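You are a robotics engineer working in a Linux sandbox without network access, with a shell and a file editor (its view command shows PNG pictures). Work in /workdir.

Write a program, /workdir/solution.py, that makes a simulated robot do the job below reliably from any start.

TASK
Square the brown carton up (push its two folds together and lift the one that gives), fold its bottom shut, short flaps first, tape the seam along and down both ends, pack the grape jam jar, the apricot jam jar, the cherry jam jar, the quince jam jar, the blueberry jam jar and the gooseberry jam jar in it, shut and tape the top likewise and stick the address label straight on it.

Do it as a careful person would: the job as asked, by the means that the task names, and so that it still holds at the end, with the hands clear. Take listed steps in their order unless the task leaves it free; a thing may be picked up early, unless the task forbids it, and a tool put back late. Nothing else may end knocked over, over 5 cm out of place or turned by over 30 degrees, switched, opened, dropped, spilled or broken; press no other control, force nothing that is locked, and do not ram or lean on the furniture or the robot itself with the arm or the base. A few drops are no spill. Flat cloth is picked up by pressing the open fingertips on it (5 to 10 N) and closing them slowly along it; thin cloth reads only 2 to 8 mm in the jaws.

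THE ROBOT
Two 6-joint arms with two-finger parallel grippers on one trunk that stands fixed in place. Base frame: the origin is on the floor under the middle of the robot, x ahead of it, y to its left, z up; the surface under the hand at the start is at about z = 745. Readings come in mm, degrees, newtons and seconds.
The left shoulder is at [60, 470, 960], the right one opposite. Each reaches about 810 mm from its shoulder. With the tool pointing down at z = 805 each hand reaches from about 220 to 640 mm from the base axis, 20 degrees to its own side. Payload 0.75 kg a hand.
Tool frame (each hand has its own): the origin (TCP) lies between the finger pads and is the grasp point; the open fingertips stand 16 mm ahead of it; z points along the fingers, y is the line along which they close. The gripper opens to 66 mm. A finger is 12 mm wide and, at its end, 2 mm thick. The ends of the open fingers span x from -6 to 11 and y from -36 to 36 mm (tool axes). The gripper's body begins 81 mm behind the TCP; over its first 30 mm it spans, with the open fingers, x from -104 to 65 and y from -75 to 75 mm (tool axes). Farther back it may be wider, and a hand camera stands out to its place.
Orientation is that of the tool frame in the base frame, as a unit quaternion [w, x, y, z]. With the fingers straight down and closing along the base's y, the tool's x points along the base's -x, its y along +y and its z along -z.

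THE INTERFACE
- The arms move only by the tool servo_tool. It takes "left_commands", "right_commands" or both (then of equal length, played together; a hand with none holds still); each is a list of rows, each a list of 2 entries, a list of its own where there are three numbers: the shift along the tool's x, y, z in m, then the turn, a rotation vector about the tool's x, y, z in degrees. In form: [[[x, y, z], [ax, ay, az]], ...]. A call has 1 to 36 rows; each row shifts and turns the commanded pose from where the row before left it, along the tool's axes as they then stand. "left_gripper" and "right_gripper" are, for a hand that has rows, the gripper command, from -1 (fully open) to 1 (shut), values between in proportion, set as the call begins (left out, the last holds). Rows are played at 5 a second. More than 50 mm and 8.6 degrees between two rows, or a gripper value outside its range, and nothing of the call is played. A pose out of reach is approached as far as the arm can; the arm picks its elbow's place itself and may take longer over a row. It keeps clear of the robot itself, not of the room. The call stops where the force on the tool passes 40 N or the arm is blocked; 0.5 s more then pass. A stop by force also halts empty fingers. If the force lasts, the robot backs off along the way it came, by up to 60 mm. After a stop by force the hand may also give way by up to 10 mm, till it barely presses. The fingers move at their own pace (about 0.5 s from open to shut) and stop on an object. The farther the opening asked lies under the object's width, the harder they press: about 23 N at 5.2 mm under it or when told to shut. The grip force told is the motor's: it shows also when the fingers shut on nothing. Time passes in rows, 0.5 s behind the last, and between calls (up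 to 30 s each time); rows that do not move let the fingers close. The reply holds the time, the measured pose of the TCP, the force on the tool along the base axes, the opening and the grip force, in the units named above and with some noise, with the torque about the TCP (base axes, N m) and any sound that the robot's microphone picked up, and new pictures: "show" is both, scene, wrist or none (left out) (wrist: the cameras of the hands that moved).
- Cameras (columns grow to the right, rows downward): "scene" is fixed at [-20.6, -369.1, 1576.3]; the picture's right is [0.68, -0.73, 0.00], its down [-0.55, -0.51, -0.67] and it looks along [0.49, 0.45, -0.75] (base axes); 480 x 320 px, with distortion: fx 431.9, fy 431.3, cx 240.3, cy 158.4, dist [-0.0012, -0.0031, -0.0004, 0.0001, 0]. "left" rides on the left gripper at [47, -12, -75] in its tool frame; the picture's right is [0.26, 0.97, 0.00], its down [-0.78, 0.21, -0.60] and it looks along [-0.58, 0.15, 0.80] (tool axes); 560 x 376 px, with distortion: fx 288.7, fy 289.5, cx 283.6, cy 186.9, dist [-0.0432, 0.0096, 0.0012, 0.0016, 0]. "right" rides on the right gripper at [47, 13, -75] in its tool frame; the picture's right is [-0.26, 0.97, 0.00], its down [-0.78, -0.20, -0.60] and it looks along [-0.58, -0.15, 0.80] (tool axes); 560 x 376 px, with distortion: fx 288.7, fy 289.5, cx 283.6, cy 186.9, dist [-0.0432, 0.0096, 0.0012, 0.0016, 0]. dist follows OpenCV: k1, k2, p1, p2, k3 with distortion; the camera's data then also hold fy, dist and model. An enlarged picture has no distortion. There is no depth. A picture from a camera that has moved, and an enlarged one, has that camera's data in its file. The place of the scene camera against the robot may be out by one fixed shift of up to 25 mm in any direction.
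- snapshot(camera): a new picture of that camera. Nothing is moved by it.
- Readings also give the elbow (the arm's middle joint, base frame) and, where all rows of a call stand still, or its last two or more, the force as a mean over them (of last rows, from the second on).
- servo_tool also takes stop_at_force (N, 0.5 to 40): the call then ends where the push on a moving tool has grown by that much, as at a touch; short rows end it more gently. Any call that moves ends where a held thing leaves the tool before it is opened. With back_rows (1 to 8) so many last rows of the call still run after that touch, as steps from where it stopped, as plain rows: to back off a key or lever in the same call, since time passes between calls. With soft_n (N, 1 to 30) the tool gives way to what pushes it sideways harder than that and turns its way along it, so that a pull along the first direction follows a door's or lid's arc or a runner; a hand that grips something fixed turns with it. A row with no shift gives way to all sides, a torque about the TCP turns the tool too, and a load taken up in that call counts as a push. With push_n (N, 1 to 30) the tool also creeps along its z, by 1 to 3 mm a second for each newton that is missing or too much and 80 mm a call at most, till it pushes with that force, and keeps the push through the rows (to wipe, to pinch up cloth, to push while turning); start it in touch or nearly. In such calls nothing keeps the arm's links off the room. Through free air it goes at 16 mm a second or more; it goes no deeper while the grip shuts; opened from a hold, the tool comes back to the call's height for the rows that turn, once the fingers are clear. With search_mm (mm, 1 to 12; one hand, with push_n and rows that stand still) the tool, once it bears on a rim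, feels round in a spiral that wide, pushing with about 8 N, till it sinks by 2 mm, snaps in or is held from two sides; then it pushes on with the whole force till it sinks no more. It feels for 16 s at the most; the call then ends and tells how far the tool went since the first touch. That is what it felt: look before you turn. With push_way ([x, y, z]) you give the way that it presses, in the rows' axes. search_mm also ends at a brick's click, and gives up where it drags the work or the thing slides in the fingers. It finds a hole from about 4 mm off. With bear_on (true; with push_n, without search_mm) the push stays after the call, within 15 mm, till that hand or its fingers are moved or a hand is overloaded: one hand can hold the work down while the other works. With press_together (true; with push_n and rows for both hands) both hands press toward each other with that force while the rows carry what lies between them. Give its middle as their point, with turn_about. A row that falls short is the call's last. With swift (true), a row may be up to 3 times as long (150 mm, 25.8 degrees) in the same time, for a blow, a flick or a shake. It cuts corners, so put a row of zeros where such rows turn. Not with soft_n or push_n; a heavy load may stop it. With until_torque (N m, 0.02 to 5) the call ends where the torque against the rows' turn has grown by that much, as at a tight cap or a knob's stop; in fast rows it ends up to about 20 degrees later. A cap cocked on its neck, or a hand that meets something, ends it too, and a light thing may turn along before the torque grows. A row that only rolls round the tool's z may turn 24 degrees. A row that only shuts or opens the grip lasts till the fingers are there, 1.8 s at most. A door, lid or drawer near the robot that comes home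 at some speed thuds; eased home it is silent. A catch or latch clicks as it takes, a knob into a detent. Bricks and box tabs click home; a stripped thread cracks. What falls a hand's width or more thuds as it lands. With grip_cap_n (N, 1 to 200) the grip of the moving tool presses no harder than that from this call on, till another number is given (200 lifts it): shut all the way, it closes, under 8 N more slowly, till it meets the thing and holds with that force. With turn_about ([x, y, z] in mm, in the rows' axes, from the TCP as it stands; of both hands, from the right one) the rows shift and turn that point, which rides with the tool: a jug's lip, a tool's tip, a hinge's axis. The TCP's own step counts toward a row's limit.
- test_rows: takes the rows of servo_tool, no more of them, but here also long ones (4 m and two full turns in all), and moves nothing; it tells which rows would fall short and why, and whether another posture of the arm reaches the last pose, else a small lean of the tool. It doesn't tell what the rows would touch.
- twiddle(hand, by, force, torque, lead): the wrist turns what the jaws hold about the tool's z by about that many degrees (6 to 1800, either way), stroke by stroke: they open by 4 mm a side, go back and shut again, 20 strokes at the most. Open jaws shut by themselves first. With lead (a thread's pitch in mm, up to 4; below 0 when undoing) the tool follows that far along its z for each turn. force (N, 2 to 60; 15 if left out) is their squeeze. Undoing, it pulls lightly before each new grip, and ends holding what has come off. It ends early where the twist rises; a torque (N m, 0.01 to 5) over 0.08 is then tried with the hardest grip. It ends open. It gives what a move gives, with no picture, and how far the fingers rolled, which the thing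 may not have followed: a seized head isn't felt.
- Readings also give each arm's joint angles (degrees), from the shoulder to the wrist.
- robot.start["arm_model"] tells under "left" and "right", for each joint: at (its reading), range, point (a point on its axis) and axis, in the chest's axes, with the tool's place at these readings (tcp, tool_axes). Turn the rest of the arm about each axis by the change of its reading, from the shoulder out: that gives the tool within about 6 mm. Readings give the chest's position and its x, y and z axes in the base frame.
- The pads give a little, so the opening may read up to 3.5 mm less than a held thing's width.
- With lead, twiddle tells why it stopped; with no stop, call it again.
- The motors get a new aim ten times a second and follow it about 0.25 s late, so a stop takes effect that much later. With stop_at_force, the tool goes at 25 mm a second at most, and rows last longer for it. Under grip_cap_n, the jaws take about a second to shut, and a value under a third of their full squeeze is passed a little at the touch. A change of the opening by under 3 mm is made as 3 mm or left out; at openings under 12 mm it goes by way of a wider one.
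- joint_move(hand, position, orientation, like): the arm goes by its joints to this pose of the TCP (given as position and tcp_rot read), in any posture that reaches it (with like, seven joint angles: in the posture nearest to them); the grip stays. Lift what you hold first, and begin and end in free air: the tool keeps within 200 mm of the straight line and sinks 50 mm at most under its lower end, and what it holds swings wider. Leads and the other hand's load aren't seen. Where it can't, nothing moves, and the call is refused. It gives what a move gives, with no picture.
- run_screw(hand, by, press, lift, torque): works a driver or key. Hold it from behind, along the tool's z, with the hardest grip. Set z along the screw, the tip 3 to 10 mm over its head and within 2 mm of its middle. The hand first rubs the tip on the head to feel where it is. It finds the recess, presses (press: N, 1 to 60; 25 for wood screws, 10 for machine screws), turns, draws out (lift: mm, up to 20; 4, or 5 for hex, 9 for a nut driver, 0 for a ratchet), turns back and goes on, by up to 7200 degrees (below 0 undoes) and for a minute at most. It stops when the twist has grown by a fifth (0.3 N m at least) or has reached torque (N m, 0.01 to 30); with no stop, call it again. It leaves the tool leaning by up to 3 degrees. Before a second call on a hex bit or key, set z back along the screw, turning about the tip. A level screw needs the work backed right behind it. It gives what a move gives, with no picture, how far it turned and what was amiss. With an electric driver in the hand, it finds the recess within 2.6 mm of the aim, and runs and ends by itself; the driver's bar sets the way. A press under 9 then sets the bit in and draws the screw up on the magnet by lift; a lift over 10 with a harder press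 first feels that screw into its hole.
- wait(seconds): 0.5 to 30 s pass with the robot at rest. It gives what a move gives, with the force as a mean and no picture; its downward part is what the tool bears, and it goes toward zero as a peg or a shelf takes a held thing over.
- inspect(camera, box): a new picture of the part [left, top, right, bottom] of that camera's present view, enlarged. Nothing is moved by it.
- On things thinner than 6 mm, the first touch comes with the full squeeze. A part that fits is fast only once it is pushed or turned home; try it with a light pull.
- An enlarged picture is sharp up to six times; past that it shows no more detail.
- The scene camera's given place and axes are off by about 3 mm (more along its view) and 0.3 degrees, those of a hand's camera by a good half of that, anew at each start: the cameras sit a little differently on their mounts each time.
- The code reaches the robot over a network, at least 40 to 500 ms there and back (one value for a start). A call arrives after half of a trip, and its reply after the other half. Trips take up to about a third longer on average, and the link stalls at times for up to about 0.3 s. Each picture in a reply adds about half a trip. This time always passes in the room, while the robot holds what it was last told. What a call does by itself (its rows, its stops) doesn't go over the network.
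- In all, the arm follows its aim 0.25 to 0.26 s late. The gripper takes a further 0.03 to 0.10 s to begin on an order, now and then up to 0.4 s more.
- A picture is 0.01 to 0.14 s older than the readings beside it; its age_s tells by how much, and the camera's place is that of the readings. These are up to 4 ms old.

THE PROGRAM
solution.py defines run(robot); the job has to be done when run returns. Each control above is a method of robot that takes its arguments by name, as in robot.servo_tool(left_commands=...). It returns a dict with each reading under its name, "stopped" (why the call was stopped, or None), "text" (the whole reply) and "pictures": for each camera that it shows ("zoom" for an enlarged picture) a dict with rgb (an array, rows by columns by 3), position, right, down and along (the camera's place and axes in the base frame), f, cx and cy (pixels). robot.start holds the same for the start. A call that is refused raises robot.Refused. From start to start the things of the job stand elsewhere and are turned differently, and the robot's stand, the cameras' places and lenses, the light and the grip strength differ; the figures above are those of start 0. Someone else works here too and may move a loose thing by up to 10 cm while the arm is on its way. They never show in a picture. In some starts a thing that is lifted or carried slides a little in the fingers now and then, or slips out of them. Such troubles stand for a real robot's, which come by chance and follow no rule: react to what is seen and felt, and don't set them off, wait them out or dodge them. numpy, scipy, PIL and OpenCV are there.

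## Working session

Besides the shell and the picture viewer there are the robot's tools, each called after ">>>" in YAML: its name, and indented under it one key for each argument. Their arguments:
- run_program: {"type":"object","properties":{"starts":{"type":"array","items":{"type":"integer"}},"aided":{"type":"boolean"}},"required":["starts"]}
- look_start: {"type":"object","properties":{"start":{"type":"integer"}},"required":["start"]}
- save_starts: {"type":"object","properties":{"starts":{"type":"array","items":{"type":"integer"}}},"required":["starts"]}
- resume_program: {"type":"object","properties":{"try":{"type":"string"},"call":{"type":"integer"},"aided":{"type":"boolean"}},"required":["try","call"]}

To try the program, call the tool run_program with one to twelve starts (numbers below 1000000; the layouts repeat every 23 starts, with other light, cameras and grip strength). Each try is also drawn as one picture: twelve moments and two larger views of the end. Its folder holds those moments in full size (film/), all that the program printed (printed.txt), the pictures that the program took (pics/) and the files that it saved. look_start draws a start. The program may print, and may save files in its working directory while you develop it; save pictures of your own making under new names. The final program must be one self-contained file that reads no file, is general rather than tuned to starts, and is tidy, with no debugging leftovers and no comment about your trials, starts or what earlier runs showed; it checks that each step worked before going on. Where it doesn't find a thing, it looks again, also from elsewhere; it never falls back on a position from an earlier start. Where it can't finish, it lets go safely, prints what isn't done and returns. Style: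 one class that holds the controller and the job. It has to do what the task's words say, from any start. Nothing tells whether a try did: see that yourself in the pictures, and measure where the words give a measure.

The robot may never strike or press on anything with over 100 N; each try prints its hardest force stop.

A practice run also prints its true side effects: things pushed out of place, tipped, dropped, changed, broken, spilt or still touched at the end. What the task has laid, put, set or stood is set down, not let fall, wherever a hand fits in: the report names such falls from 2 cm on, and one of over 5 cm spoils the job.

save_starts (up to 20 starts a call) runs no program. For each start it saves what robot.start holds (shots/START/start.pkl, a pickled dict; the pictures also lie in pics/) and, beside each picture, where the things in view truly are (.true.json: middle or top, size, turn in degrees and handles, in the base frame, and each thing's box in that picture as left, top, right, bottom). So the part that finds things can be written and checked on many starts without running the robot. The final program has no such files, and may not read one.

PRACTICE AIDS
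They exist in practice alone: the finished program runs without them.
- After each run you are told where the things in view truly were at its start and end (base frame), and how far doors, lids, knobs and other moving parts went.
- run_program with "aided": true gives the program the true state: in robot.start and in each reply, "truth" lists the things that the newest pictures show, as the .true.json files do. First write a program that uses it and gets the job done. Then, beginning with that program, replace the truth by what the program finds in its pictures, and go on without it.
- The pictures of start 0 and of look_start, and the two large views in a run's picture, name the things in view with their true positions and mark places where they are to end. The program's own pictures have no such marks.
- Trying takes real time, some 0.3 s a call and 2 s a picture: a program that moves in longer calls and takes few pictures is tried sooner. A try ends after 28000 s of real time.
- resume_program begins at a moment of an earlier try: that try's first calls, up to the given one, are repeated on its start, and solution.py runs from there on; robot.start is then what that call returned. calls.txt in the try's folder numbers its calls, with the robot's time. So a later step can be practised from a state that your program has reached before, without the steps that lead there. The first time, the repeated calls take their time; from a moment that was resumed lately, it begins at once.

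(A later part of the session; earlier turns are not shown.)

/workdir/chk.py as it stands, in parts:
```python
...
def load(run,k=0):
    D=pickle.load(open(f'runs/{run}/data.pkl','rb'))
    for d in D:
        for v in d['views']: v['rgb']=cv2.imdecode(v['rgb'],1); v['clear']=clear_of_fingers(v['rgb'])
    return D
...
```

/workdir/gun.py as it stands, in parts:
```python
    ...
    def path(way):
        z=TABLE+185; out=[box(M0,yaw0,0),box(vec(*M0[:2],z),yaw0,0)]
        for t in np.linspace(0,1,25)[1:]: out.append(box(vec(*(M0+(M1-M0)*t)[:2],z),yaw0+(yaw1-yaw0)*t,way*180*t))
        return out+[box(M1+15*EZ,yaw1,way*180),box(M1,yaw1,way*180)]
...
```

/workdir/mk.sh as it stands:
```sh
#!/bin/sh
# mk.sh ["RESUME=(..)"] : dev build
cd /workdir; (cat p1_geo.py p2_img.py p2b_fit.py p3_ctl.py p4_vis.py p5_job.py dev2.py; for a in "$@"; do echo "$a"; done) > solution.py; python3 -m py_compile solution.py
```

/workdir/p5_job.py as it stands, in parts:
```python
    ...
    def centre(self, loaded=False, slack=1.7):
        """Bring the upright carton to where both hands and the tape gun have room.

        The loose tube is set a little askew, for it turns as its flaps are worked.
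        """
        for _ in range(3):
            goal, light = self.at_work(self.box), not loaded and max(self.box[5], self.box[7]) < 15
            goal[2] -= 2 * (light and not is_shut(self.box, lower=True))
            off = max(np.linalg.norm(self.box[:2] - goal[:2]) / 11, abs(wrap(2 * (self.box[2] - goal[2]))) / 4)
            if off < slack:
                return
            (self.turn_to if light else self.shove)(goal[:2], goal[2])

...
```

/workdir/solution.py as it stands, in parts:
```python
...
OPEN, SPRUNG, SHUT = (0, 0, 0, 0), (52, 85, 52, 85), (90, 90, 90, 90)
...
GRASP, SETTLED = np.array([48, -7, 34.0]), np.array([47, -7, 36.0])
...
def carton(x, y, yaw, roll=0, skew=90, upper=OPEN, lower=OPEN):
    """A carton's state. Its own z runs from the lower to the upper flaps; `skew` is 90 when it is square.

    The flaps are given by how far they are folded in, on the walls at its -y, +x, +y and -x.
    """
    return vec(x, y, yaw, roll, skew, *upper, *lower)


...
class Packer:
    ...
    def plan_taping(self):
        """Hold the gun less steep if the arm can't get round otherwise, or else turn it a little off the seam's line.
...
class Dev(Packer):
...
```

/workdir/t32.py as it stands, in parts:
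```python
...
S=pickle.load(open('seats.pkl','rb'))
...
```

```bash
cd /workdir && cat > /tmp/sw2.py <<'EOF'
import sys,pickle; sys.path.insert(0,'/workdir')
import numpy as np
import solution as S
from solution import *
import os
os.chdir('/tmp')
class R:
    start=pickle.load(open('/workdir/shots/0/start.pkl','rb'))
    dry=True
b=S.Dev(R); b.note=lambda *a: None
for run in (None,'158_start312','158_start321'):
    if run:
        n,st=pickle.load(open('/workdir/runs/%s/st.pkl'%run,'rb'))['shut1']; b.arm=st['arm']; b.errors=st['errors']
    b.seat=SETTLED
    print(run, list(range(-42,-27,2)))
    for x,y in ((312,10),(323,10),(335,10),(323,0),(323,20)):
        o=[]
        for yaw in range(-42,-27,2):
            b.box=carton(x,y,yaw,0,90,SHUT) if 0 else np.r_[x,y,yaw,0,90,SHUT,OPEN].astype(float)
            try: b.plan_taping(); o.append('%3d,%2d'%(b.steepest,b.swerve))
            except RuntimeError: o.append('  --  ')
        print('  ',x,y,' | '.join(o))
EOF
python3 /tmp/sw2.py
```

```text
None [-42, -40, -38, -36, -34, -32, -30, -28]
   312 10   --   | -13, 5 | -13, 2 | -13, 0 | -15, 0 | -15, 0 | -15,-2 | -15,-4
   323 10   --   | -13, 4 | -13, 2 | -13, 0 | -15, 0 | -15,-1 | -15,-3 | -15,-5
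   335 10 -15, 6 | -15, 4 | -13, 1 | -15, 0 | -15, 0 | -15,-2 | -15,-4 | -15,-6
   323 0 -13, 5 | -13, 2 | -13, 0 | -13, 0 | -15, 0 | -15,-2 | -15,-3 | -15,-5
   323 20   --   | -15, 6 | -15, 4 | -13, 1 | -15, 0 | -15, 0 | -15,-2 | -15,-4
158_start312 [-42, -40, -38, -36, -34, -32, -30, -28]
   312 10   --   | -13, 5 | -13, 2 | -13, 0 | -15, 0 | -15, 0 | -15,-2 | -15,-4
   323 10 -13, 6 | -13, 4 | -13, 2 | -13, 0 | -15, 0 | -15,-1 | -15,-3 | -15,-5
   335 10 -15, 6 | -15, 4 | -13, 1 | -15, 0 | -15, 0 | -15,-2 | -15,-4 | -15,-6
   323 0 -13, 5 | -13, 2 | -13, 0 | -13, 0 | -15, 0 | -15,-2 | -15,-4 | -15,-6
   323 20   --   | -15, 6 | -15, 4 | -13, 1 | -15, 0 | -15,-1 | -15,-3 | -15,-4
158_start321 [-42, -40, -38, -36, -34, -32, -30, -28]
   312 10   --   | -13, 5 | -13, 2 | -13, 0 | -13, 0 | -15, 0 | -15,-2 | -15,-4
   323 10   --   | -13, 4 | -13, 2 | -13, 0 | -15, 0 | -15,-1 | -15,-3 | -15,-5
   335 10 -15, 6 | -15, 4 | -13, 1 | -15, 0 | -15, 0 | -15,-2 | -15,-4 | -15,-6
   323 0 -13, 5 | -13, 2 | -13, 0 | -13, 0 | -15, 0 | -15,-1 | -15,-3 | -15,-5
   323 20   --   | -15, 6 | -15, 4 | -13, 1 | -15, 0 | -15, 0 | -15,-2 | -15,-4
```

```bash
cd /workdir && sed -i 's/goal\[2\] -= 2 \* (light/goal[2] -= 1.5 * (light/' p5_job.py && ./mk.sh "MAXTROUBLE=14" "UNTIL=3" && grep -n "1.5 \* (light" solution.py
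```

```text
1802:            goal[2] -= 1.5 * (light and not is_shut(self.box, lower=True))
```

>>> run_program:
  starts: [312,321,269,285,280,281]
  aided: true

```text
start 312: the program ran to its end; ended at 733 s after 396 calls; force stops 0; side effects: none; picture: runs/159_start312/film.png
truly, at the start (base frame, mm): brown carton middle [383.0, -93.0, 747.0], turned -7.0 degrees; grape jam jar middle [432.0, 310.0, 783.0], turned -115.0 degrees; brown carton inside top [378.0, -135.0, 818.0], turned -7.0 degrees; apricot jam jar middle [383.0, 234.0, 783.0], turned -137.0 degrees; cherry jam jar middle [506.0, 262.0, 783.0], turned -103.0 degrees; quince jam jar middle [457.0, 186.0, 783.0], turned -128.0 degrees; blueberry jam jar middle [580.0, 214.0, 783.0], turned -123.0 degrees; gooseberry jam jar middle [531.0, 139.0, 783.0], turned -111.0 degrees; address label middle [535.0, -354.0, 820.0], turned -97.0 degrees; brown carton left wall middle [353.0, -90.0, 753.0], turned to 2.0 degrees (shut 90.0, open 0.0); brown carton left bottom flap middle [344.0, -169.0, 753.0], turned to 0.0 degrees (shut 90.0, open 0.0); jam jar board middle [482.0, 224.0, 750.0], turned -123.0 degrees; brown carton front bottom flap middle [373.0, -176.0, 747.0], turned to 0.0 degrees (shut 90.0, open 0.0); brown carton left top flap middle [362.0, -10.0, 753.0], turned to 0.0 degrees (shut 90.0, open 0.0); brown carton front top flap middle [392.0, -10.0, 747.0], turned to 0.0 degrees (shut 90.0, open 0.0); brown carton back wall middle [522.0, -109.0, 756.0], turned to 178.0 degrees (shut 90.0, open 0.0)
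truly, at the end (base frame, mm): brown carton middle [273.0, -42.0, 864.0], turned -32.0 degrees; grape jam jar middle [432.0, 310.0, 783.0], turned -115.0 degrees; brown carton inside top [310.0, 19.0, 906.0], turned -32.0 degrees; apricot jam jar middle [384.0, 234.0, 783.0], turned -137.0 degrees; cherry jam jar middle [506.0, 262.0, 783.0], turned -103.0 degrees; quince jam jar middle [457.0, 186.0, 783.0], turned -128.0 degrees; blueberry jam jar middle [580.0, 214.0, 783.0], turned -123.0 degrees; gooseberry jam jar middle [531.0, 139.0, 783.0], turned -111.0 degrees; address label middle [535.0, -354.0, 820.0], turned -97.0 degrees; brown carton left bottom flap middle [252.0, 57.0, 908.0], turned to 90.0 degrees (shut 90.0, open 0.0); brown carton back bottom flap middle [324.0, 53.0, 912.0], turned to 90.3 degrees (shut 90.0, open 0.0); brown carton back wall middle [343.0, 84.0, 864.0], turned to 87.4 degrees (shut 90.0, open 0.0); brown carton left wall middle [221.0, 75.0, 864.0], turned to 92.6 degrees (shut 90.0, open 0.0); brown carton front bottom flap middle [291.0, -11.0, 912.0], turned to 90.2 degrees (shut 90.0, open 0.0); brown carton right bottom flap middle [363.0, -15.0, 908.0], turned to 90.0 degrees (shut 90.0, open 0.0); brown carton right wall middle [394.0, -32.0, 864.0], turned to 92.6 degrees (shut 90.0, open 0.0)
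truly, parts that move: brown carton left wall turns from 90 (shut) to 0 (open) degrees: 2 at the start, 2 to 134.9 on the way, 92.6 at the end; brown carton left bottom flap turns from 90 (shut) to 0 (open) degrees: 0 at the start, -0.3 to 99.3 on the way, 90 at the end; brown carton front bottom flap turns from 90 (shut) to 0 (open) degrees: 0 at the start, -6.3 to 90.3 on the way, 90.2 at the end; brown carton left top flap turns from 90 (shut) to 0 (open) degrees: 0 at the start, -1.7 to 0 on the way, -1.1 at the end; brown carton front top flap turns from 90 (shut) to 0 (open) degrees: 0 at the start, -0.1 to 1.3 on the way, 0.3 at the end; brown carton back wall turns from 90 (shut) to 0 (open) degrees: 178 at the start, 45.1 to 178 on the way, 87.4 at the end; brown carton back bottom flap turns from 90 (shut) to 0 (open) degrees: 0 at the start, -12.1 to 90.3 on the way, 90.3 at the end; brown carton back top flap turns from 90 (shut) to 0 (open) degrees: 0 at the start, -0.1 to 0.9 on the way, 0.9 at the end
EXC turning it over KeyError('until')

start 321: the program ran to its end; ended at 650 s after 381 calls; force stops 0; side effects: none; picture: runs/159_start321/film.png
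truly, at the start (base frame, mm): brown carton middle [378.0, -95.0, 747.0], turned 1.0 degrees; grape jam jar middle [504.0, 345.0, 783.0], turned 170.0 degrees; brown carton inside top [379.0, -137.0, 818.0], turned 1.0 degrees; apricot jam jar middle [418.0, 372.0, 783.0], turned 148.0 degrees; cherry jam jar middle [477.0, 261.0, 783.0], turned -178.0 degrees; quince jam jar middle [391.0, 289.0, 783.0], turned 157.0 degrees; blueberry jam jar middle [449.0, 177.0, 783.0], turned 162.0 degrees; gooseberry jam jar middle [364.0, 205.0, 783.0], turned 174.0 degrees; address label middle [525.0, -324.0, 820.0], turned -77.0 degrees; jam jar board middle [434.0, 275.0, 750.0], turned 162.0 degrees; brown carton left top flap middle [347.0, -16.0, 753.0], turned to 0.0 degrees (shut 90.0, open 0.0); brown carton left wall middle [348.0, -96.0, 753.0], turned to 2.0 degrees (shut 90.0, open 0.0); brown carton front top flap middle [377.0, -11.0, 747.0], turned to 0.0 degrees (shut 90.0, open 0.0); brown carton left bottom flap middle [350.0, -176.0, 753.0], turned to 0.0 degrees (shut 90.0, open 0.0); brown carton front bottom flap middle [380.0, -179.0, 747.0], turned to 0.0 degrees (shut 90.0, open 0.0); brown carton back top flap middle [516.0, -8.0, 756.0], turned to 0.0 degrees (shut 90.0, open 0.0)
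truly, at the end (base frame, mm): brown carton middle [280.0, -45.0, 864.0], turned -34.0 degrees; grape jam jar middle [504.0, 345.0, 783.0], turned 170.0 degrees; brown carton inside top [320.0, 14.0, 906.0], turned -34.0 degrees; apricot jam jar middle [418.0, 372.0, 783.0], turned 148.0 degrees; cherry jam jar middle [477.0, 261.0, 783.0], turned -178.0 degrees; quince jam jar middle [391.0, 289.0, 783.0], turned 157.0 degrees; blueberry jam jar middle [449.0, 177.0, 783.0], turned 162.0 degrees; gooseberry jam jar middle [364.0, 205.0, 783.0], turned 174.0 degrees; address label middle [525.0, -324.0, 820.0], turned -77.0 degrees; brown carton left bottom flap middle [264.0, 54.0, 908.0], turned to 90.0 degrees (shut 90.0, open 0.0); brown carton back bottom flap middle [335.0, 47.0, 912.0], turned to 90.3 degrees (shut 90.0, open 0.0); brown carton back wall middle [355.0, 77.0, 864.0], turned to 87.5 degrees (shut 90.0, open 0.0); brown carton left wall middle [233.0, 73.0, 864.0], turned to 92.5 degrees (shut 90.0, open 0.0); brown carton front bottom flap middle [300.0, -16.0, 912.0], turned to 90.2 degrees (shut 90.0, open 0.0); brown carton right bottom flap middle [372.0, -23.0, 908.0], turned to 90.0 degrees (shut 90.0, open 0.0); brown carton right wall middle [402.0, -41.0, 864.0], turned to 92.5 degrees (shut 90.0, open 0.0)
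truly, parts that move: brown carton left top flap turns from 90 (shut) to 0 (open) degrees: 0 at the start, -0.9 to 0.4 on the way, -0.9 at the end; brown carton left wall turns from 90 (shut) to 0 (open) degrees: 2 at the start, 2 to 135 on the way, 92.5 at the end; brown carton front top flap turns from 90 (shut) to 0 (open) degrees: 0 at the start, 0 to 0.8 on the way, 0 at the end; brown carton left bottom flap turns from 90 (shut) to 0 (open) degrees: 0 at the start, -0.5 to 99.1 on the way, 90 at the end; brown carton front bottom flap turns from 90 (shut) to 0 (open) degrees: 0 at the start, -6.2 to 90.3 on the way, 90.2 at the end; brown carton back top flap turns from 90 (shut) to 0 (open) degrees: 0 at the start, 0 to 1.3 on the way, 1.3 at the end; brown carton back wall turns from 90 (shut) to 0 (open) degrees: 178 at the start, 45 to 178 on the way, 87.5 at the end; brown carton right top flap turns from 90 (shut) to 0 (open) degrees: -0 at the start, -0 to 0.9 on the way, 0.8 at the end
EXC turning it over KeyError('until')

start 269: the program ran to its end; ended at 1381 s after 778 calls; force stops 0; side effects: none; picture: runs/159_start269/film.png
truly, at the start (base frame, mm): brown carton middle [371.0, -28.0, 747.0], turned 1.0 degrees; grape jam jar middle [471.0, 362.0, 783.0], turned 116.0 degrees; brown carton inside top [371.0, -70.0, 818.0], turned 1.0 degrees; apricot jam jar middle [443.0, 448.0, 783.0], turned 94.0 degrees; cherry jam jar middle [387.0, 335.0, 783.0], turned 128.0 degrees; quince jam jar middle [359.0, 420.0, 783.0], turned 103.0 degrees; blueberry jam jar middle [303.0, 308.0, 783.0], turned 108.0 degrees; gooseberry jam jar middle [275.0, 393.0, 783.0], turned 120.0 degrees; address label middle [451.0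, -249.0, 820.0], turned -68.0 degrees; brown carton left top flap middle [340.0, 52.0, 753.0], turned to 0.0 degrees (shut 90.0, open 0.0); brown carton left wall middle [340.0, -28.0, 753.0], turned to 2.0 degrees (shut 90.0, open 0.0); brown carton front top flap middle [370.0, 56.0, 747.0], turned to 0.0 degrees (shut 90.0, open 0.0); brown carton left bottom flap middle [341.0, -108.0, 753.0], turned to 0.0 degrees (shut 90.0, open 0.0); brown carton front bottom flap middle [372.0, -112.0, 747.0], turned to 0.0 degrees (shut 90.0, open 0.0); jam jar board middle [373.0, 378.0, 750.0], turned 108.0 degrees; brown carton back top flap middle [509.0, 58.0, 756.0], turned to 0.0 degrees (shut 90.0, open 0.0)
truly, at the end (base frame, mm): brown carton middle [280.0, -40.0, 864.0], turned -30.0 degrees; grape jam jar middle [471.0, 362.0, 783.0], turned 116.0 degrees; brown carton inside top [317.0, 22.0, 906.0], turned -30.0 degrees; apricot jam jar middle [443.0, 448.0, 783.0], turned 94.0 degrees; cherry jam jar middle [387.0, 335.0, 783.0], turned 128.0 degrees; quince jam jar middle [359.0, 420.0, 783.0], turned 103.0 degrees; blueberry jam jar middle [303.0, 308.0, 783.0], turned 108.0 degrees; gooseberry jam jar middle [275.0, 393.0, 783.0], turned 120.0 degrees; address label middle [451.0, -249.0, 820.0], turned -68.0 degrees; brown carton left bottom flap middle [258.0, 58.0, 908.0], turned to 89.8 degrees (shut 90.0, open 0.0); brown carton back bottom flap middle [329.0, 56.0, 912.0], turned to 90.1 degrees (shut 90.0, open 0.0); brown carton back wall middle [348.0, 87.0, 864.0], turned to 87.5 degrees (shut 90.0, open 0.0); brown carton left wall middle [226.0, 75.0, 864.0], turned to 92.5 degrees (shut 90.0, open 0.0); brown carton front bottom flap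 middle [298.0, -9.0, 912.0], turned to 90.0 degrees (shut 90.0, open 0.0); brown carton right bottom flap middle [370.0, -11.0, 908.0], turned to 89.8 degrees (shut 90.0, open 0.0); brown carton right wall middle [402.0, -28.0, 864.0], turned to 92.5 degrees (shut 90.0, open 0.0)
truly, parts that move: brown carton left top flap turns from 90 (shut) to 0 (open) degrees: 0 at the start, -1.2 to 0 on the way, -1 at the end; brown carton left wall turns from 90 (shut) to 0 (open) degrees: 2 at the start, 2 to 135 on the way, 92.5 at the end; brown carton front top flap turns from 90 (shut) to 0 (open) degrees: 0 at the start, 0 to 1.4 on the way, 0.2 at the end; brown carton left bottom flap turns from 90 (shut) to 0 (open) degrees: 0 at the start, -0.9 to 97.9 on the way, 89.8 at the end; brown carton front bottom flap turns from 90 (shut) to 0 (open) degrees: 0 at the start, -6.5 to 90.3 on the way, 90 at the end; brown carton back top flap turns from 90 (shut) to 0 (open) degrees: 0 at the start, -0.1 to 1.6 on the way, -0.1 at the end; brown carton back wall turns from 90 (shut) to 0 (open) degrees: 178 at the start, 45 to 178 on the way, 87.5 at the end; brown carton right top flap turns from 90 (shut) to 0 (open) degrees: -0 at the start, -0.9 to 0.7 on the way, 0.6 at the end
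Trouble: the tape doesn't stick to the carton
Trouble: stopped in row 7 (right hand): the held thing left the tool; the commanded pose is now the measured one
EXC turning it over KeyError('until')

start 285: the program ran to its end; ended at 705 s after 409 calls; force stops 0; side effects: none; picture: runs/159_start285/film.png
truly, at the start (base frame, mm): brown carton middle [343.0, 113.0, 747.0], turned -94.0 degrees; grape jam jar middle [406.0, 480.0, 783.0], turned -117.0 degrees; brown carton inside top [301.0, 116.0, 818.0], turned -94.0 degrees; apricot jam jar middle [355.0, 406.0, 783.0], turned -139.0 degrees; cherry jam jar middle [479.0, 430.0, 783.0], turned -105.0 degrees; quince jam jar middle [427.0, 356.0, 783.0], turned -130.0 degrees; blueberry jam jar middle [551.0, 379.0, 783.0], turned -125.0 degrees; gooseberry jam jar middle [499.0, 306.0, 783.0], turned -113.0 degrees; address label middle [457.0, -231.0, 820.0], turned -81.0 degrees; brown carton back bottom flap middle [249.0, -20.0, 756.0], turned to 0.0 degrees (shut 90.0, open 0.0); brown carton back wall middle [333.0, -26.0, 756.0], turned to 178.0 degrees (shut 90.0, open 0.0); brown carton front bottom flap middle [259.0, 119.0, 747.0], turned to 0.0 degrees (shut 90.0, open 0.0); brown carton left bottom flap middle [266.0, 149.0, 753.0], turned to 0.0 degrees (shut 90.0, open 0.0); brown carton left wall middle [345.0, 143.0, 753.0], turned to 2.0 degrees (shut 90.0, open 0.0); brown carton back top flap middle [416.0, -33.0, 756.0], turned to 0.0 degrees (shut 90.0, open 0.0); brown carton front top flap middle [427.0, 107.0, 747.0], turned to 0.0 degrees (shut 90.0, open 0.0)
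truly, at the end (base frame, mm): brown carton middle [284.0, -46.0, 864.0], turned -34.0 degrees; grape jam jar middle [406.0, 480.0, 783.0], turned -117.0 degrees; brown carton inside top [324.0, 13.0, 906.0], turned -34.0 degrees; apricot jam jar middle [355.0, 406.0, 783.0], turned -139.0 degrees; cherry jam jar middle [479.0, 430.0, 783.0], turned -105.0 degrees; quince jam jar middle [427.0, 356.0, 783.0], turned -130.0 degrees; blueberry jam jar middle [551.0, 379.0, 783.0], turned -125.0 degrees; gooseberry jam jar middle [499.0, 306.0, 783.0], turned -113.0 degrees; address label middle [457.0, -231.0, 820.0], turned -81.0 degrees; brown carton left bottom flap middle [269.0, 52.0, 908.0], turned to 89.9 degrees (shut 90.0, open 0.0); brown carton back bottom flap middle [342.0, 45.0, 912.0], turned to 90.3 degrees (shut 90.0, open 0.0); brown carton left wall middle [239.0, 72.0, 864.0], turned to 91.2 degrees (shut 90.0, open 0.0); brown carton front bottom flap middle [304.0, -17.0, 912.0], turned to 90.2 degrees (shut 90.0, open 0.0); brown carton back wall middle [362.0, 74.0, 864.0], turned to 88.8 degrees (shut 90.0, open 0.0); brown carton right bottom flap middle [377.0, -24.0, 908.0], turned to 89.9 degrees (shut 90.0, open 0.0); brown carton right wall middle [407.0, -43.0, 864.0], turned to 91.2 degrees (shut 90.0, open 0.0)
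truly, parts that move: brown carton back bottom flap turns from 90 (shut) to 0 (open) degrees: 0 at the start, -11 to 90.3 on the way, 90.3 at the end; brown carton back wall turns from 90 (shut) to 0 (open) degrees: 178 at the start, 45 to 178 on the way, 88.8 at the end; brown carton front bottom flap turns from 90 (shut) to 0 (open) degrees: 0 at the start, -5.8 to 90.3 on the way, 90.2 at the end; brown carton left bottom flap turns from 90 (shut) to 0 (open) degrees: 0 at the start, -3 to 90.5 on the way, 89.9 at the end; brown carton left wall turns from 90 (shut) to 0 (open) degrees: 2 at the start, 2 to 135 on the way, 91.2 at the end; brown carton back top flap turns from 90 (shut) to 0 (open) degrees: 0 at the start, -0.6 to 1.6 on the way, 0.1 at the end; brown carton front top flap turns from 90 (shut) to 0 (open) degrees: 0 at the start, 0 to 1.1 on the way, 1.1 at the end; brown carton left top flap turns from 90 (shut) to 0 (open) degrees: 0 at the start, -1.1 to 1.4 on the way, -1.1 at the end
EXC turning it over KeyError('until')

start 280: the program ran to its end; ended at 706 s after 417 calls; force stops 0; side effects: none; picture: runs/159_start280/film.png
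truly, at the start (base frame, mm): brown carton middle [317.0, 37.0, 747.0], turned 0.0 degrees; grape jam jar middle [544.0, 383.0, 783.0], turned 126.0 degrees; brown carton inside top [317.0, -5.0, 818.0], turned 0.0 degrees; apricot jam jar middle [503.0, 463.0, 783.0], turned 104.0 degrees; cherry jam jar middle [467.0, 342.0, 783.0], turned 138.0 degrees; quince jam jar middle [425.0, 422.0, 783.0], turned 113.0 degrees; blueberry jam jar middle [389.0, 301.0, 783.0], turned 118.0 degrees; gooseberry jam jar middle [347.0, 381.0, 783.0], turned 130.0 degrees; address label middle [443.0, -176.0, 820.0], turned -87.0 degrees; brown carton left wall middle [286.0, 37.0, 753.0], turned to 2.0 degrees (shut 90.0, open 0.0); brown carton left bottom flap middle [287.0, -43.0, 753.0], turned to 0.0 degrees (shut 90.0, open 0.0); brown carton front bottom flap middle [317.0, -47.0, 747.0], turned to 0.0 degrees (shut 90.0, open 0.0); brown carton left top flap middle [286.0, 116.0, 753.0], turned to 0.0 degrees (shut 90.0, open 0.0); brown carton front top flap middle [316.0, 121.0, 747.0], turned to 0.0 degrees (shut 90.0, open 0.0); brown carton back wall middle [456.0, 38.0, 756.0], turned to 178.0 degrees (shut 90.0, open 0.0); brown carton back bottom flap middle [457.0, -46.0, 756.0], turned to 0.0 degrees (shut 90.0, open 0.0)
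truly, at the end (base frame, mm): brown carton middle [280.0, -44.0, 864.0], turned -31.0 degrees; grape jam jar middle [544.0, 383.0, 783.0], turned 126.0 degrees; brown carton inside top [317.0, 18.0, 906.0], turned -31.0 degrees; apricot jam jar middle [503.0, 463.0, 783.0], turned 104.0 degrees; cherry jam jar middle [467.0, 342.0, 783.0], turned 138.0 degrees; quince jam jar middle [425.0, 422.0, 783.0], turned 113.0 degrees; blueberry jam jar middle [389.0, 301.0, 783.0], turned 118.0 degrees; gooseberry jam jar middle [347.0, 381.0, 783.0], turned 130.0 degrees; address label middle [443.0, -176.0, 820.0], turned -87.0 degrees; brown carton left bottom flap middle [258.0, 55.0, 908.0], turned to 89.9 degrees (shut 90.0, open 0.0); brown carton back bottom flap middle [330.0, 52.0, 912.0], turned to 90.3 degrees (shut 90.0, open 0.0); brown carton back wall middle [348.0, 82.0, 864.0], turned to 87.4 degrees (shut 90.0, open 0.0); brown carton front bottom flap middle [298.0, -13.0, 912.0], turned to 90.2 degrees (shut 90.0, open 0.0); brown carton left wall middle [226.0, 71.0, 864.0], turned to 92.6 degrees (shut 90.0, open 0.0); brown carton right bottom flap middle [370.0, -16.0, 908.0], turned to 89.9 degrees (shut 90.0, open 0.0); brown carton right wall middle [401.0, -33.0, 864.0], turned to 92.6 degrees (shut 90.0, open 0.0)
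truly, parts that move: brown carton left wall turns from 90 (shut) to 0 (open) degrees: 2 at the start, 2 to 135 on the way, 92.6 at the end; brown carton left bottom flap turns from 90 (shut) to 0 (open) degrees: 0 at the start, -1.2 to 99 on the way, 89.9 at the end; brown carton front bottom flap turns from 90 (shut) to 0 (open) degrees: 0 at the start, -5.5 to 90.3 on the way, 90.2 at the end; brown carton left top flap turns from 90 (shut) to 0 (open) degrees: 0 at the start, -1 to 0.4 on the way, -0.9 at the end; brown carton front top flap turns from 90 (shut) to 0 (open) degrees: 0 at the start, 0 to 1.8 on the way, 0.9 at the end; brown carton back wall turns from 90 (shut) to 0 (open) degrees: 178 at the start, 45 to 178 on the way, 87.4 at the end; brown carton back bottom flap turns from 90 (shut) to 0 (open) degrees: 0 at the start, -11 to 90.3 on the way, 90.3 at the end; brown carton back top flap turns from 90 (shut) to 0 (open) degrees: 0 at the start, 0 to 1.6 on the way, 1 at the end
Trouble: the right hand fell short
EXC turning it over KeyError('until')

start 281: the program ran to its end; ended at 753 s after 385 calls; force stops 0; side effects: none; picture: runs/159_start281/film.png
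truly, at the start (base frame, mm): grape jam jar middle [246.0, 241.0, 783.0], turned -63.0 degrees; brown carton inside top [295.0, -126.0, 818.0], turned -3.0 degrees; apricot jam jar middle [274.0, 156.0, 783.0], turned -85.0 degrees; cherry jam jar middle [329.0, 269.0, 783.0], turned -51.0 degrees; quince jam jar middle [358.0, 184.0, 783.0], turned -76.0 degrees; blueberry jam jar middle [412.0, 297.0, 783.0], turned -71.0 degrees; gooseberry jam jar middle [441.0, 212.0, 783.0], turned -59.0 degrees; address label middle [411.0, -288.0, 820.0], turned -122.0 degrees; jam jar board middle [343.0, 227.0, 750.0], turned -71.0 degrees; brown carton left top flap middle [272.0, -2.0, 753.0], turned to 0.0 degrees (shut 90.0, open 0.0); brown carton left wall middle [268.0, -82.0, 753.0], turned to 2.0 degrees (shut 90.0, open 0.0); brown carton front top flap middle [303.0, 0.0, 747.0], turned to 0.0 degrees (shut 90.0, open 0.0); brown carton left bottom flap middle [263.0, -162.0, 753.0], turned to 0.0 degrees (shut 90.0, open 0.0); brown carton back top flap middle [442.0, -8.0, 756.0], turned to 0.0 degrees (shut 90.0, open 0.0); brown carton front bottom flap middle [293.0, -167.0, 747.0], turned to 0.0 degrees (shut 90.0, open 0.0); brown carton back wall middle [437.0, -92.0, 756.0], turned to 178.0 degrees (shut 90.0, open 0.0)
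truly, at the end (base frame, mm): brown carton middle [285.0, -66.0, 864.0], turned -39.0 degrees; grape jam jar middle [245.0, 244.0, 783.0], turned -64.0 degrees; brown carton inside top [330.0, -10.0, 906.0], turned -39.0 degrees; apricot jam jar middle [273.0, 158.0, 783.0], turned -86.0 degrees; cherry jam jar middle [329.0, 271.0, 783.0], turned -52.0 degrees; quince jam jar middle [357.0, 188.0, 783.0], turned -76.0 degrees; blueberry jam jar middle [413.0, 298.0, 783.0], turned -72.0 degrees; gooseberry jam jar middle [441.0, 213.0, 783.0], turned -60.0 degrees; address label middle [411.0, -288.0, 820.0], turned -122.0 degrees; brown carton front bottom flap middle [308.0, -38.0, 912.0], turned to 90.2 degrees (shut 90.0, open 0.0); brown carton right bottom flap middle [378.0, -51.0, 908.0], turned to 89.9 degrees (shut 90.0, open 0.0); brown carton left bottom flap middle [278.0, 35.0, 908.0], turned to 89.9 degrees (shut 90.0, open 0.0); brown carton back bottom flap middle [348.0, 22.0, 912.0], turned to 90.3 degrees (shut 90.0, open 0.0); brown carton left wall middle [249.0, 56.0, 864.0], turned to 92.6 degrees (shut 90.0, open 0.0); brown carton right wall middle [407.0, -72.0, 864.0], turned to 92.6 degrees (shut 90.0, open 0.0); brown carton back wall middle [371.0, 50.0, 864.0], turned to 87.4 degrees (shut 90.0, open 0.0)
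truly, parts that move: brown carton left top flap turns from 90 (shut) to 0 (open) degrees: 0 at the start, -1.4 to 1.4 on the way, -1.3 at the end; brown carton left wall turns from 90 (shut) to 0 (open) degrees: 2 at the start, 2 to 135 on the way, 92.6 at the end; brown carton front top flap turns from 90 (shut) to 0 (open) degrees: 0 at the start, 0 to 1.2 on the way, 1 at the end; brown carton left bottom flap turns from 90 (shut) to 0 (open) degrees: 0 at the start, -0.6 to 97.6 on the way, 89.9 at the end; brown carton back top flap turns from 90 (shut) to 0 (open) degrees: 0 at the start, -0.2 to 2.5 on the way, -0.2 at the end; brown carton front bottom flap turns from 90 (shut) to 0 (open) degrees: 0 at the start, -2.8 to 90.3 on the way, 90.2 at the end; brown carton back wall turns from 90 (shut) to 0 (open) degrees: 178 at the start, 45 to 178 on the way, 87.4 at the end; brown carton right top flap turns from 90 (shut) to 0 (open) degrees: -0 at the start, -0.2 to 0.9 on the way, 0.8 at the end
EXC turning it over KeyError('until')
```

```bash
cd /workdir && python3 /tmp/lat.py 159; for s in 269 280; do echo == $s; grep -E "TROUBLE|SWERVE|heard|then|RIP|tape |seat|BEHIND|SNAP|roller" runs/159_start$s/log.txt | cut -c1-170 | head -70; done
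```

```text
159:269 2  -15,0 lat 3 7 15 15 11 15 16 | vs 4 9 14 | al -5 13 wall 0 37.4/37.3  rrrrrr
159:269 2  -15,0 lat -3 5 13 10 10 14 15 | vs 3 9 13 | al -2 14 wall 0 36.3/36.8  rrrr
159:269 2  -15,0 lat -3 5 12 11 8 13 20 | vs 1 7 12 | al -4 14 wall 0 36.3/36.2  Srrrrrr
159:280 2  -15,-1 lat -1 5 8 6 2 -2 2 | vs 6 9 8 | al 0 14 wall 12 36./36.7  rrrrrrrr
159:281 2  -13,0 lat -1 2 8 4 2 0 2 | vs -2 2 1 | al -3 16 wall 12 35.3/35.5  rrrrrrrr
159:285 2  -15,0 lat -2 -1 3 3 -2 1 -2 | vs 2 3 4 | al 1 13 wall 12 37./36.5  rrrrrrr
159:312 2  -15,0 lat 2 6 11 11 8 5 8 | vs 1 5 6 | al -7 9 wall 12 35.4/35.7  rrrrrrrr
159:321 2  -15,0 lat -2 5 7 4 3 3 3 | vs 1 5 5 | al -1 12 wall 12 36.1/36.0  rrrrrrr
== 269
.see sight_all tape gun 310 -435 -11 0.76/153 err 0 -5 -0
.see sight_all tape gun 311 -436 -11 0.84/155 err 1 -6 -0
SWERVE (-15, 0) 2
.see find tape gun 311 -436 -11 0.89/50 err 1 -6 -0
.see take_gun tape gun 311 -436 -11 0.80/56 err 1 -6 -0
  seat [46.6 -6.6 37.1] 0.43 true [52. -3. -6.] 37.5
SWERVE (-15, 0) 2
  seat [47.6 -6.7 37.4] 0.41 true [52.  5. -3.] 37.3
SWERVE (-15, 0) 2
.   roller [132.  -0. -33.] vs model [-4.  3.  2.] box [-5.  1.  0.]
.   roller [119.   3. -34.] vs model [-5.  4.  2.] box [-5.  1.  0.]
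.   roller [116.   7. -11.] vs model [13.  9.  1.] box [-5.  1.  0.]
NO RIP
.   roller [141.  15.  -9.] vs model [ 5. 14.  1.] box [-5.  1.  0.]
.   roller [140.  15. -35.] vs model [ 3. 16. -0.] box [-5.  1.  0.]
.   roller [128.  11. -37.] vs model [ 3. 14. -0.] box [-5.  1.  0.]
.   roller [114.  15. -13.] vs model [18. 16.  0.] box [-6.  1.  0.]
NO RIP
.   roller [143.  19. -11.] vs model [ 7. 19. -1.] box [-5.  1.  0.]
.   roller [144.  18. -36.] vs model [ 6. 18. -1.] box [-5.  1.  0.]
.   roller [126.  18. -38.] vs model [ 6. 18. -2.] box [-5.  1.  0.]
.   roller [115.  16. -11.] vs model [29. 16.  2.] box [-6.  1.  0.]
.   roller [98. 23. 14.] vs model [11. 21. -2.] box [16.  1.  0.]
.   roller [92. 22. 13.] vs model [14. 22. -1.] box [16.  1.  0.]
.   roller [53. 16. 12.] vs model [14. 17. -1.] box [16.  1. -1.]
.   roller [-100.   12.   12.] vs model [14. 14.  6.] box [16.  0. -1.]
.   roller [-128.    8.    5.] vs model [10. 15.  5.] box [16.  0. -1.]
.   roller [-133.    7.    2.] vs model [9. 8. 6.] box [16.  0. -1.]
.   roller [-126.    8.   -9.] vs model [8. 9. 6.] box [16.  0. -1.]
heard ripriprip, rip, rip, rip
.   roller [-117.   -1.  -28.] vs model [ 1. -1. -3.] box [10.  0. -1.]
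.   roller [-117.   -1.  -33.] vs model [ 1. -2. -3.] box [11.  0. -1.]
.   roller [-118.    1.  -42.] vs model [-0.  0. -3.] box [11.  0. -1.]
.   roller [-120.    0.  -41.] vs model [ 0. -2. -4.] box [11.  0. -1.]
.   roller [-136.  -12.  -44.] vs model [  1. -12.  -6.] box [11.  0. -1.]
.   roller [-150.  -10.   24.] vs model [  1. -11.  -7.] box [11.  0. -1.]
then ripripripsnap
.   roller [125.  -8.  45.] vs model [-4. -8. -8.] box [ 8.  2. -1.]
  seat [46.6 -8.2 41.6] 0.33 true [ 41.   6. -10.] 35.8
  seat [ 46.9 -10.5  40.1] 0.43 true [ 41.  -2. -12.] 35.9
  tape 1.0 [np.float64(1.0), np.float64(0.6)]
SWERVE (-15, 0) 1
  SEE find tape gun 320 -446 -7 0.89/50 err 3 -12 3
  SEE find tape gun 320 -446 -7 0.90/100 err 3 -12 3
.see take_gun tape gun 320 -447 -7 0.80/57 err 1 -6 0
  seat [47.5 -7.9 35.8] 0.39 true [49. -4. -8.] 36.2
SWERVE (-15, 0) 1
  seat [47.6 -8.1 36.3] 0.40 true [50.  5. -5.] 36.8
SWERVE (-15, 0) 1
.   roller [133.  -2. -35.] vs model [-4.  3.  0.] box [-6.  3.  0.]
.   roller [119.  -3. -36.] vs model [-2.  3.  0.] box [-6.  3.  0.]
.   roller [116.   5. -13.] vs model [14.  9. -0.] box [-6.  3.  0.]
NO RIP
.   roller [138.  13. -10.] vs model [ 5. 15. -1.] box [-6.  3.  0.]
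.   roller [138.  10. -35.] vs model [ 5. 12. -1.] box [-6.  3.  0.]
.   roller [125.  10. -37.] vs model [ 5. 13. -2.] box [-6.  3.  0.]
.   roller [115.  14. -13.] vs model [22. 16. -0.] box [-6.  2.  0.]
.   roller [105.  20.  15.] vs model [12. 21. -2.] box [11.  2.  0.]
.   roller [95. 21. 13.] vs model [11. 22. -2.] box [11.  2.  0.]
.   roller [65. 15. 11.] vs model [24. 18.  2.] box [11.  1.  0.]
.   roller [-86.  11.  12.] vs model [20. 18. 10.] box [11.  1.  0.]
.   roller [-114.   11.    8.] vs model [16. 20.  9.] box [11.  1.  0.]
.   roller [-123.   16.    5.] vs model [14. 17. 10.] box [11.  1.  0.]
.   roller [-117.   11.   -3.] vs model [11. 15.  9.] box [11.  1.  0.]
heard ripriprip, rip
.   roller [-117.   -2.  -24.] vs model [ 3. -0. -1.] box [5. 1. 0.]
.   roller [-118.   -2.  -34.] vs model [ 2. -1. -3.] box [5. 1. 0.]
.   roller [-118.    0.  -45.] vs model [ 2.  1. -3.] box [5. 1. 0.]
.   roller [-120.   -1.  -43.] vs model [ 2. -1. -4.] box [5. 1. 0.]
.   roller [-127.   -2.  -43.] vs model [ 3.  1. -4.] box [5. 1. 0.]
== 280
.see sight_all tape gun 261 -429 -8 0.80/187 err -7 -4 -1
.see sight_all tape gun 260 -428 -8 0.80/187 err -8 -3 -1
TROUBLE open_up:1655/move:1112/play:1108/check:1077 the right hand fell short call 83
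SWERVE (-15, -1) 1
  SEE find tape gun 260 -429 -7 0.85/50 err -8 -4 -0
  SEE take_gun tape gun 260 -429 -7 0.78/60 err -8 -4 -0
  seat [47.4 -8.3 35.7] 0.42 true [42. -3. -5.] 35.5
SWERVE (-15, -1) 1
  seat [47.4 -8.6 36. ] 0.39 true [50. -1. -4.] 36.7
SWERVE (-15, -1) 1
.   roller [130.   1. -33.] vs model [-0.  6.  1.] box [-2.  5.  0.]
.   roller [116.  -1. -34.] vs model [0. 6. 2.] box [-2.  5.  0.]
.   roller [115.   5. -10.] vs model [14.  9.  2.] box [-2.  5.  0.]
.   roller [103.   8.  17.] vs model [ 8. 11.  1.] box [10.  5.  0.]
.   roller [88.  6. 14.] vs model [ 7. 11.  2.] box [10.  5.  0.]
.   roller [53.  2. 12.] vs model [8. 8. 2.] box [10.  5.  2.]
.   roller [-99.  -2.  11.] vs model [6. 4. 4.] box [10.  5.  2.]
.   roller [-126.   -7.    3.] vs model [7. 3. 5.] box [10.  5.  2.]
.   roller [-131.   -1.   -0.] vs model [6. 4. 5.] box [10.  5.  2.]
.   roller [-122.   -0.  -10.] vs model [6. 4. 6.] box [10.  5.  2.]
heard ripripriprip, riprip, rip, rip
.   roller [-117.   -3.  -22.] vs model [3. 1. 3.] box [5. 5. 2.]
.   roller [-117.   -3.  -28.] vs model [3. 1. 4.] box [5. 5. 2.]
.   roller [-117.   -2.  -38.] vs model [3. 1. 3.] box [5. 5. 2.]
.   roller [-120.   -1.  -39.] vs model [4. 2. 3.] box [5. 5. 2.]
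.   roller [-128.   -3.  -37.] vs model [4. 1. 3.] box [5. 5. 2.]
.   roller [-141.   -3.   30.] vs model [4. 0. 2.] box [5. 5. 2.]
then ripripsnap
.   roller [137.  -2.  48.] vs model [4. 6. 0.] box [4. 7. 2.]
  seat [ 46.  -10.2  36.7] 0.41 true [47.  0. -5.] 36.9
  seat [47.5 -8.2 37. ] 0.45 true [41. -2. -5.] 37.0
  tape 1.0 [np.float64(1.0), np.float64(1.0)]
```

```bash
cd /workdir && grep -nE "TROUBLE|SWERVE|heard|then|RIP|  tape |seat|BEHIND|SNAP|roller|MARK|state|BOX" runs/159_start269/log.txt | grep -v "\.state" | sed -n '/MARK shut1/,$p' | tail -n +62 | cut -c1-150
```

```text
461:.   roller [-117.   11.   -3.] vs model [11. 15.  9.] box [11.  1.  0.]
462:heard ripriprip, rip
468:.   roller [-117.   -2.  -24.] vs model [ 3. -0. -1.] box [5. 1. 0.]
472:.   roller [-118.   -2.  -34.] vs model [ 2. -1. -3.] box [5. 1. 0.]
476:.   roller [-118.    0.  -45.] vs model [ 2.  1. -3.] box [5. 1. 0.]
478:.   roller [-120.   -1.  -43.] vs model [ 2. -1. -4.] box [5. 1. 0.]
480:.   roller [-127.   -2.  -43.] vs model [ 3.  1. -4.] box [5. 1. 0.]
482:.   roller [-143.   -3.   24.] vs model [ 1. -0. -5.] box [5. 1. 0.]
483:then snap, ripripripsnap
486:.   roller [132.  -1.  46.] vs model [-1.  2. -6.] box [2. 3. 0.]
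487:  seat [ 46.8 -11.9  38.8] 0.36 true [43.  7. -9.] 37.3
490:  seat [ 46.8 -11.7  38.8] 0.46 true [ 42.  -1. -12.] 37.7
501:  BOX 319 13 y-33.1 r0 k93.6 [90 90 90 90|-0 1 2 -0] 0.82/381 err 3 -5 0 -0 1 -0 0 -0 0
506:  tape 1.0 [np.float64(1.0), np.float64(0.6)]
507:  BOX 319 14 y-33.4 r0 k93.2 [90 90 90 90|-0 1 2 -0] 0.82/381 err 3 -4 -0 -0 1 -0 0 -0 0
523:  BOX 321 13 y-33.1 r0 k93.4 [90 90 90 90|-0 1 2 -0] 0.85/171 err 4 -6 0 -0 1 -0 0 -0 0
524:MARK shut1 call 547 t984 cpu76 mb247
525:SWERVE (-15, 0) 0
536:  seat [47.3 -6.6 36.9] 0.39 true [49. -4. -6.] 37.0
537:SWERVE (-15, 0) 0
540:  seat [47.1 -6.6 37.1] 0.29 true [50.  3. -3.] 37.4
541:SWERVE (-15, 0) 0
544:.   roller [133.   4. -32.] vs model [-4.  4.  1.] box [-6.  3.  0.]
546:.   roller [117.   0. -36.] vs model [-3.  4.  1.] box [-6.  3.  0.]
551:.   roller [116.   8. -11.] vs model [14. 11.  2.] box [-6.  3.  0.]
552:NO RIP
554:.   roller [141.  12. -10.] vs model [ 2. 13. -2.] box [-6.  3.  0.]
556:.   roller [139.  11. -36.] vs model [ 3. 13. -0.] box [-6.  3.  0.]
558:.   roller [125.  10. -39.] vs model [ 3. 15. -1.] box [-6.  3.  0.]
563:.   roller [115.  15. -13.] vs model [18. 16. -0.] box [-6.  3.  0.]
564:NO RIP
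566:.   roller [146.  20. -11.] vs model [ 7. 20. -1.] box [-6.  3.  0.]
568:.   roller [142.  18. -37.] vs model [ 6. 20. -2.] box [-6.  3.  0.]
570:.   roller [131.  16. -39.] vs model [ 6. 19. -3.] box [-6.  3.  0.]
575:.   roller [113.  18. -13.] vs model [24. 17. -1.] box [-8.  2.  0.]
576:NO RIP
578:.   roller [151.  24. -11.] vs model [12. 23. -2.] box [-8.  2.  0.]
580:.   roller [157.  19.  47.] vs model [13. 20. -1.] box [-8.  2.  0.]
581:TROUBLE wrapped:2737/close_end:2193/tape_end:2201/run_tape:2113 the tape doesn't stick to the carton call 599
582:  state 316 19 y-32.9 r0 k92.7 [90 90 90 90|-0 1 2 -0] z119 p-0
586:  seat [46.9 -7.4 43.8] 0.42 true [44.  8. -5.] 43.9
589:  seat [47.  -1.4 47. ] 0.31 true [42. -0. -8.] 43.2
603:  BOX 319 14 y-33.3 r0 k92.3 [90 90 90 90|-0 1 2 -0] 0.81/714 err 2 -4 -0 -0 -0 -0 0 -0 0
608:  tape 1.0 [np.float64(1.0), np.float64(0.6)]
609:  BOX 319 15 y-32.9 r0 k93.4 [90 90 90 90|-0 1 2 -0] 0.82/379 err 3 -4 -0 -0 1 -0 0 -0 0
625:  BOX 321 13 y-32.6 r0 k93.4 [90 90 90 90|-0 1 2 -0] 0.84/171 err 4 -6 0 0 1 -0 0 -0 0
626:MARK shut1 call 653 t1165 cpu84 mb247
627:SWERVE (-15, 0) -2
640:TROUBLE take_gun:2042/move:1112/play:1108/check:1077 stopped in row 7 (right hand): the held thing left the tool; the commanded pose is now the me
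642:  state 318 19 y-32.7 r-0 k92.6 [90 90 90 90|-0 1 2 -1] z119 p-0
659:  seat [46.4 -8.5 35.7] 0.38 true [47. -4. -7.] 35.5
660:SWERVE (-15, 0) -2
663:  seat [47.6 -8.3 36.3] 0.46 true [48.  4. -6.] 36.2
664:SWERVE (-15, 0) -2
667:.   roller [132.  -0. -36.] vs model [-4.  1. -0.] box [-6.  3.  0.]
669:.   roller [117.  -3. -36.] vs model [-4.  1. -0.] box [-6.  3.  0.]
674:.   roller [115.   5. -13.] vs model [14.  7. -1.] box [-6.  3.  0.]
675:NO RIP
677:.   roller [140.  12. -13.] vs model [ 6. 14. -2.] box [-6.  3.  0.]
679:.   roller [140.  11. -38.] vs model [ 6. 14. -1.] box [-6.  3.  0.]
681:.   roller [128.   8. -39.] vs model [ 4. 12. -2.] box [-6.  3.  0.]
685:.   roller [115.  13. -16.] vs model [18. 20. -2.] box [-9.  5.  0.]
686:NO RIP
688:.   roller [147.  17. -13.] vs model [ 8. 22. -3.] box [-9.  5.  0.]
690:.   roller [149.  14. -39.] vs model [ 9. 21. -3.] box [-9.  5.  0.]
692:.   roller [132.  15. -41.] vs model [ 9. 21. -5.] box [-9.  5.  0.]
696:.   roller [114.  18. -14.] vs model [24. 22. -2.] box [-12.   4.   0.]
698:.   roller [111.  22.  14.] vs model [16. 26. -2.] box [10.  4.  0.]
700:.   roller [98. 23. 12.] vs model [15. 25. -2.] box [10.  4.  0.]
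703:.   roller [71. 20. 12.] vs model [26. 24.  1.] box [9. 3. 0.]
710:.   roller [-84.  16.  13.] vs model [23. 23. 10.] box [10.  2.  0.]
712:.   roller [-113.   12.    8.] vs model [18. 20.  8.] box [10.  2.  0.]
714:.   roller [-119.   13.    2.] vs model [16. 16.  9.] box [10.  2.  0.]
716:.   roller [-117.    6.   -5.] vs model [12. 10.  6.] box [10.  2.  0.]
717:heard snaprip, ripriprip, rip, rip
723:.   roller [-119.   -1.  -23.] vs model [ 5.  1. -2.] box [8. 2. 0.]
727:.   roller [-118.   -1.  -33.] vs model [ 6.  1. -1.] box [8. 2. 0.]
731:.   roller [-119.   -3.  -42.] vs model [ 4. -1. -3.] box [8. 2. 0.]
733:.   roller [-121.    1.  -43.] vs model [ 6.  2. -4.] box [8. 2. 0.]
735:.   roller [-128.   -1.  -42.] vs model [ 5.  1. -5.] box [8. 2. 0.]
737:.   roller [-145.   -3.   24.] vs model [ 4. -0. -5.] box [8. 2. 0.]
738:then snap, ripripripsnap
741:.   roller [129.  -0.  44.] vs model [ 3.  3. -7.] box [8. 5. 0.]
742:  seat [ 47.  -11.5  40.7] 0.34 true [ 42.   8. -10.] 37.9
745:  seat [47.  -3.1 45.8] 0.35 true [ 40.  -1. -10.] 40.6
754:  BOX 317 19 y-30.2 r0 k93.6 [90 90 90 90|-0 1 2 -0] 0.82/385 err 3 -4 0 -0 1 0 0 -0 0
755:  BOX 317 19 y-30.2 r0 k93.4 [90 90 90 90|-0 1 2 -0] 0.82/382 err 3 -4 0 -0 1 0 0 -0 0
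757:MARK 3 call 778 t1377 cpu90 mb247
```

```bash
cd /workdir; grep -nE "^ROLLER" -B3 -A3 p1_geo.py; python3 - <<'EOF'
import pickle
T=pickle.load(open('/workdir/truth/0.pkl','rb')); print(T['red tape gun'])
EOF
grep -n "HEARD\|bear:" runs/159_start269/log.txt | sed -n '1,30p' | cut -c1-130
```

```text
{'name': 'red tape gun', 'centre': [381.0, -466.0, 774.0], 'size': [307.0, 125.0, 58.0], 'yaw': -11.0, 'tilt': 0, 'foot_top_z': [745.0, 803.0], 'handles': [[286.0, -465.0, 774.0]]}
285:.308 p bear:1147 |r [408 -29 1067] e[-5.8 4.3 -0.6] F[5 0 -4] w22 g21
286:.309 p bear:1152 |r [401 -24 1067] e[-5.9 4.8 -0.2] F[4 0 -4] w23 g20
287:.310 p bear:1152 |r [400 -24 1068] e[-3.5 3.3 0.3] F[6 0 -3] w23 g21
297:.319 p bear:1147 |r [405 -28 1066] e[-8.7 5.7 -1.4] F[2 -6 -7] w22 g21
298:.320 p bear:1152 |r [398 -23 1066] e[-6.5 3.9 -1.5] F[2 -5 -6] w23 g20
299:.321 p bear:1152 |r [396 -22 1067] e[-3.7 2.4 -1 ] F[4 -4 -4] w23 g21
309:.330 p bear:1147 |r [402 -25 1066] e[-12 9.2 -1.1] F[3 -2 -6] w23 g21
310:.331 p bear:1152 |r [395 -20 1067] e[-4.3 3.8 -0.6] F[5 -2 -4] w24 g22
311:.332 p bear:1152 |r [394 -19 1068] e[-1.4 1.9 0 ] F[6 -2 -5] w24 g21
312:.333 p run_tape:2106 |r [386 -15 1090] e[-9.6 6.9 -2.1] F[6 0 -6] w24 g21 HEARD rip
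318:.339 p bear:1147 |r [360 -8 1115] e[0.6 0 1.7] F[1 2 6] w23 g21
319:.340 p bear:1152 |r [359 -7 1115] e[-0.6 0.8 -0.6] F[0 -2 2] w23 g21
320:.341 p run_tape:2124 |r [328 14 1114] e[3 -1.4 -1.3] F[0 0 2] w23 g20 HEARD rip
327:.348 p run_tape:2126 |r [150 133 1085] e[-0.1 0.9 -7.3] F[-1 6 2] w23 g21 HEARD rip, rip, rip, rip
336:.356 p bear:1147 |r [111 166 1032] e[11.8 0 -4.7] F[-7 22 -2] w22 g21
337:.357 p bear:1152 |r [112 163 1035] e[7.7 0 -1.9] F[-6 13 -2] w22 g22
338:.358 p bear:1147 |r [113 162 1036] e[8.2 -0.6 -0.7] F[-1 -4 -6] w22 g21
339:.359 p bear:1152 |r [113 159 1036] e[2.8 0.5 -0.9] F[-2 -6 -7] w23 g21 HEARD rip
340:.360 p bear:1152 |r [113 159 1034] e[1.4 1 -2.7] F[-5 5 -7] w23 g20
342:.361 p run_tape:2137 |r [113 158 1025] e[1.5 0.5 -3.9] F[-7 16 -4] w23 g21 HEARD rip
344:.363 p bear:1147 |r [113 158 1025] e[1.5 0.4 -3.8] F[-7 15 -5] w23 g20
348:.366 p bear:1147 |r [113 159 1019] e[1.7 0.8 -0.4] F[-7 12 -3] w23 g21
350:.367 p run_tape:2137 |r [114 159 1010] e[2 1 -0.1] F[-7 16 -3] w23 g21 HEARD rip
352:.369 p run_tape:2139 |r [152 131 1048] e[-0.1 0.9 3.1] F[-5 4 -4] w23 g21 HEARD snap
425:.447 p bear:1147 |r [408 -27 1068] e[-7 4.3 0.2] F[7 1 -3] w22 g21
426:.448 p bear:1152 |r [402 -22 1069] e[-5.8 4.3 1.1] F[4 0 -5] w22 g21
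427:.449 p bear:1152 |r [401 -22 1069] e[-4 3 1.1] F[7 3 -1] w22 g22
437:.458 p bear:1147 |r [406 -24 1068] e[-9.4 6.7 0.3] F[4 -2 -5] w22 g21
438:.459 p bear:1152 |r [399 -20 1068] e[-5.3 4 0.3] F[4 0 -3] w23 g21
439:.460 p bear:1152 |r [397 -18 1068] e[-4.1 3.6 0.8] F[7 0 -4] w23 g22
```

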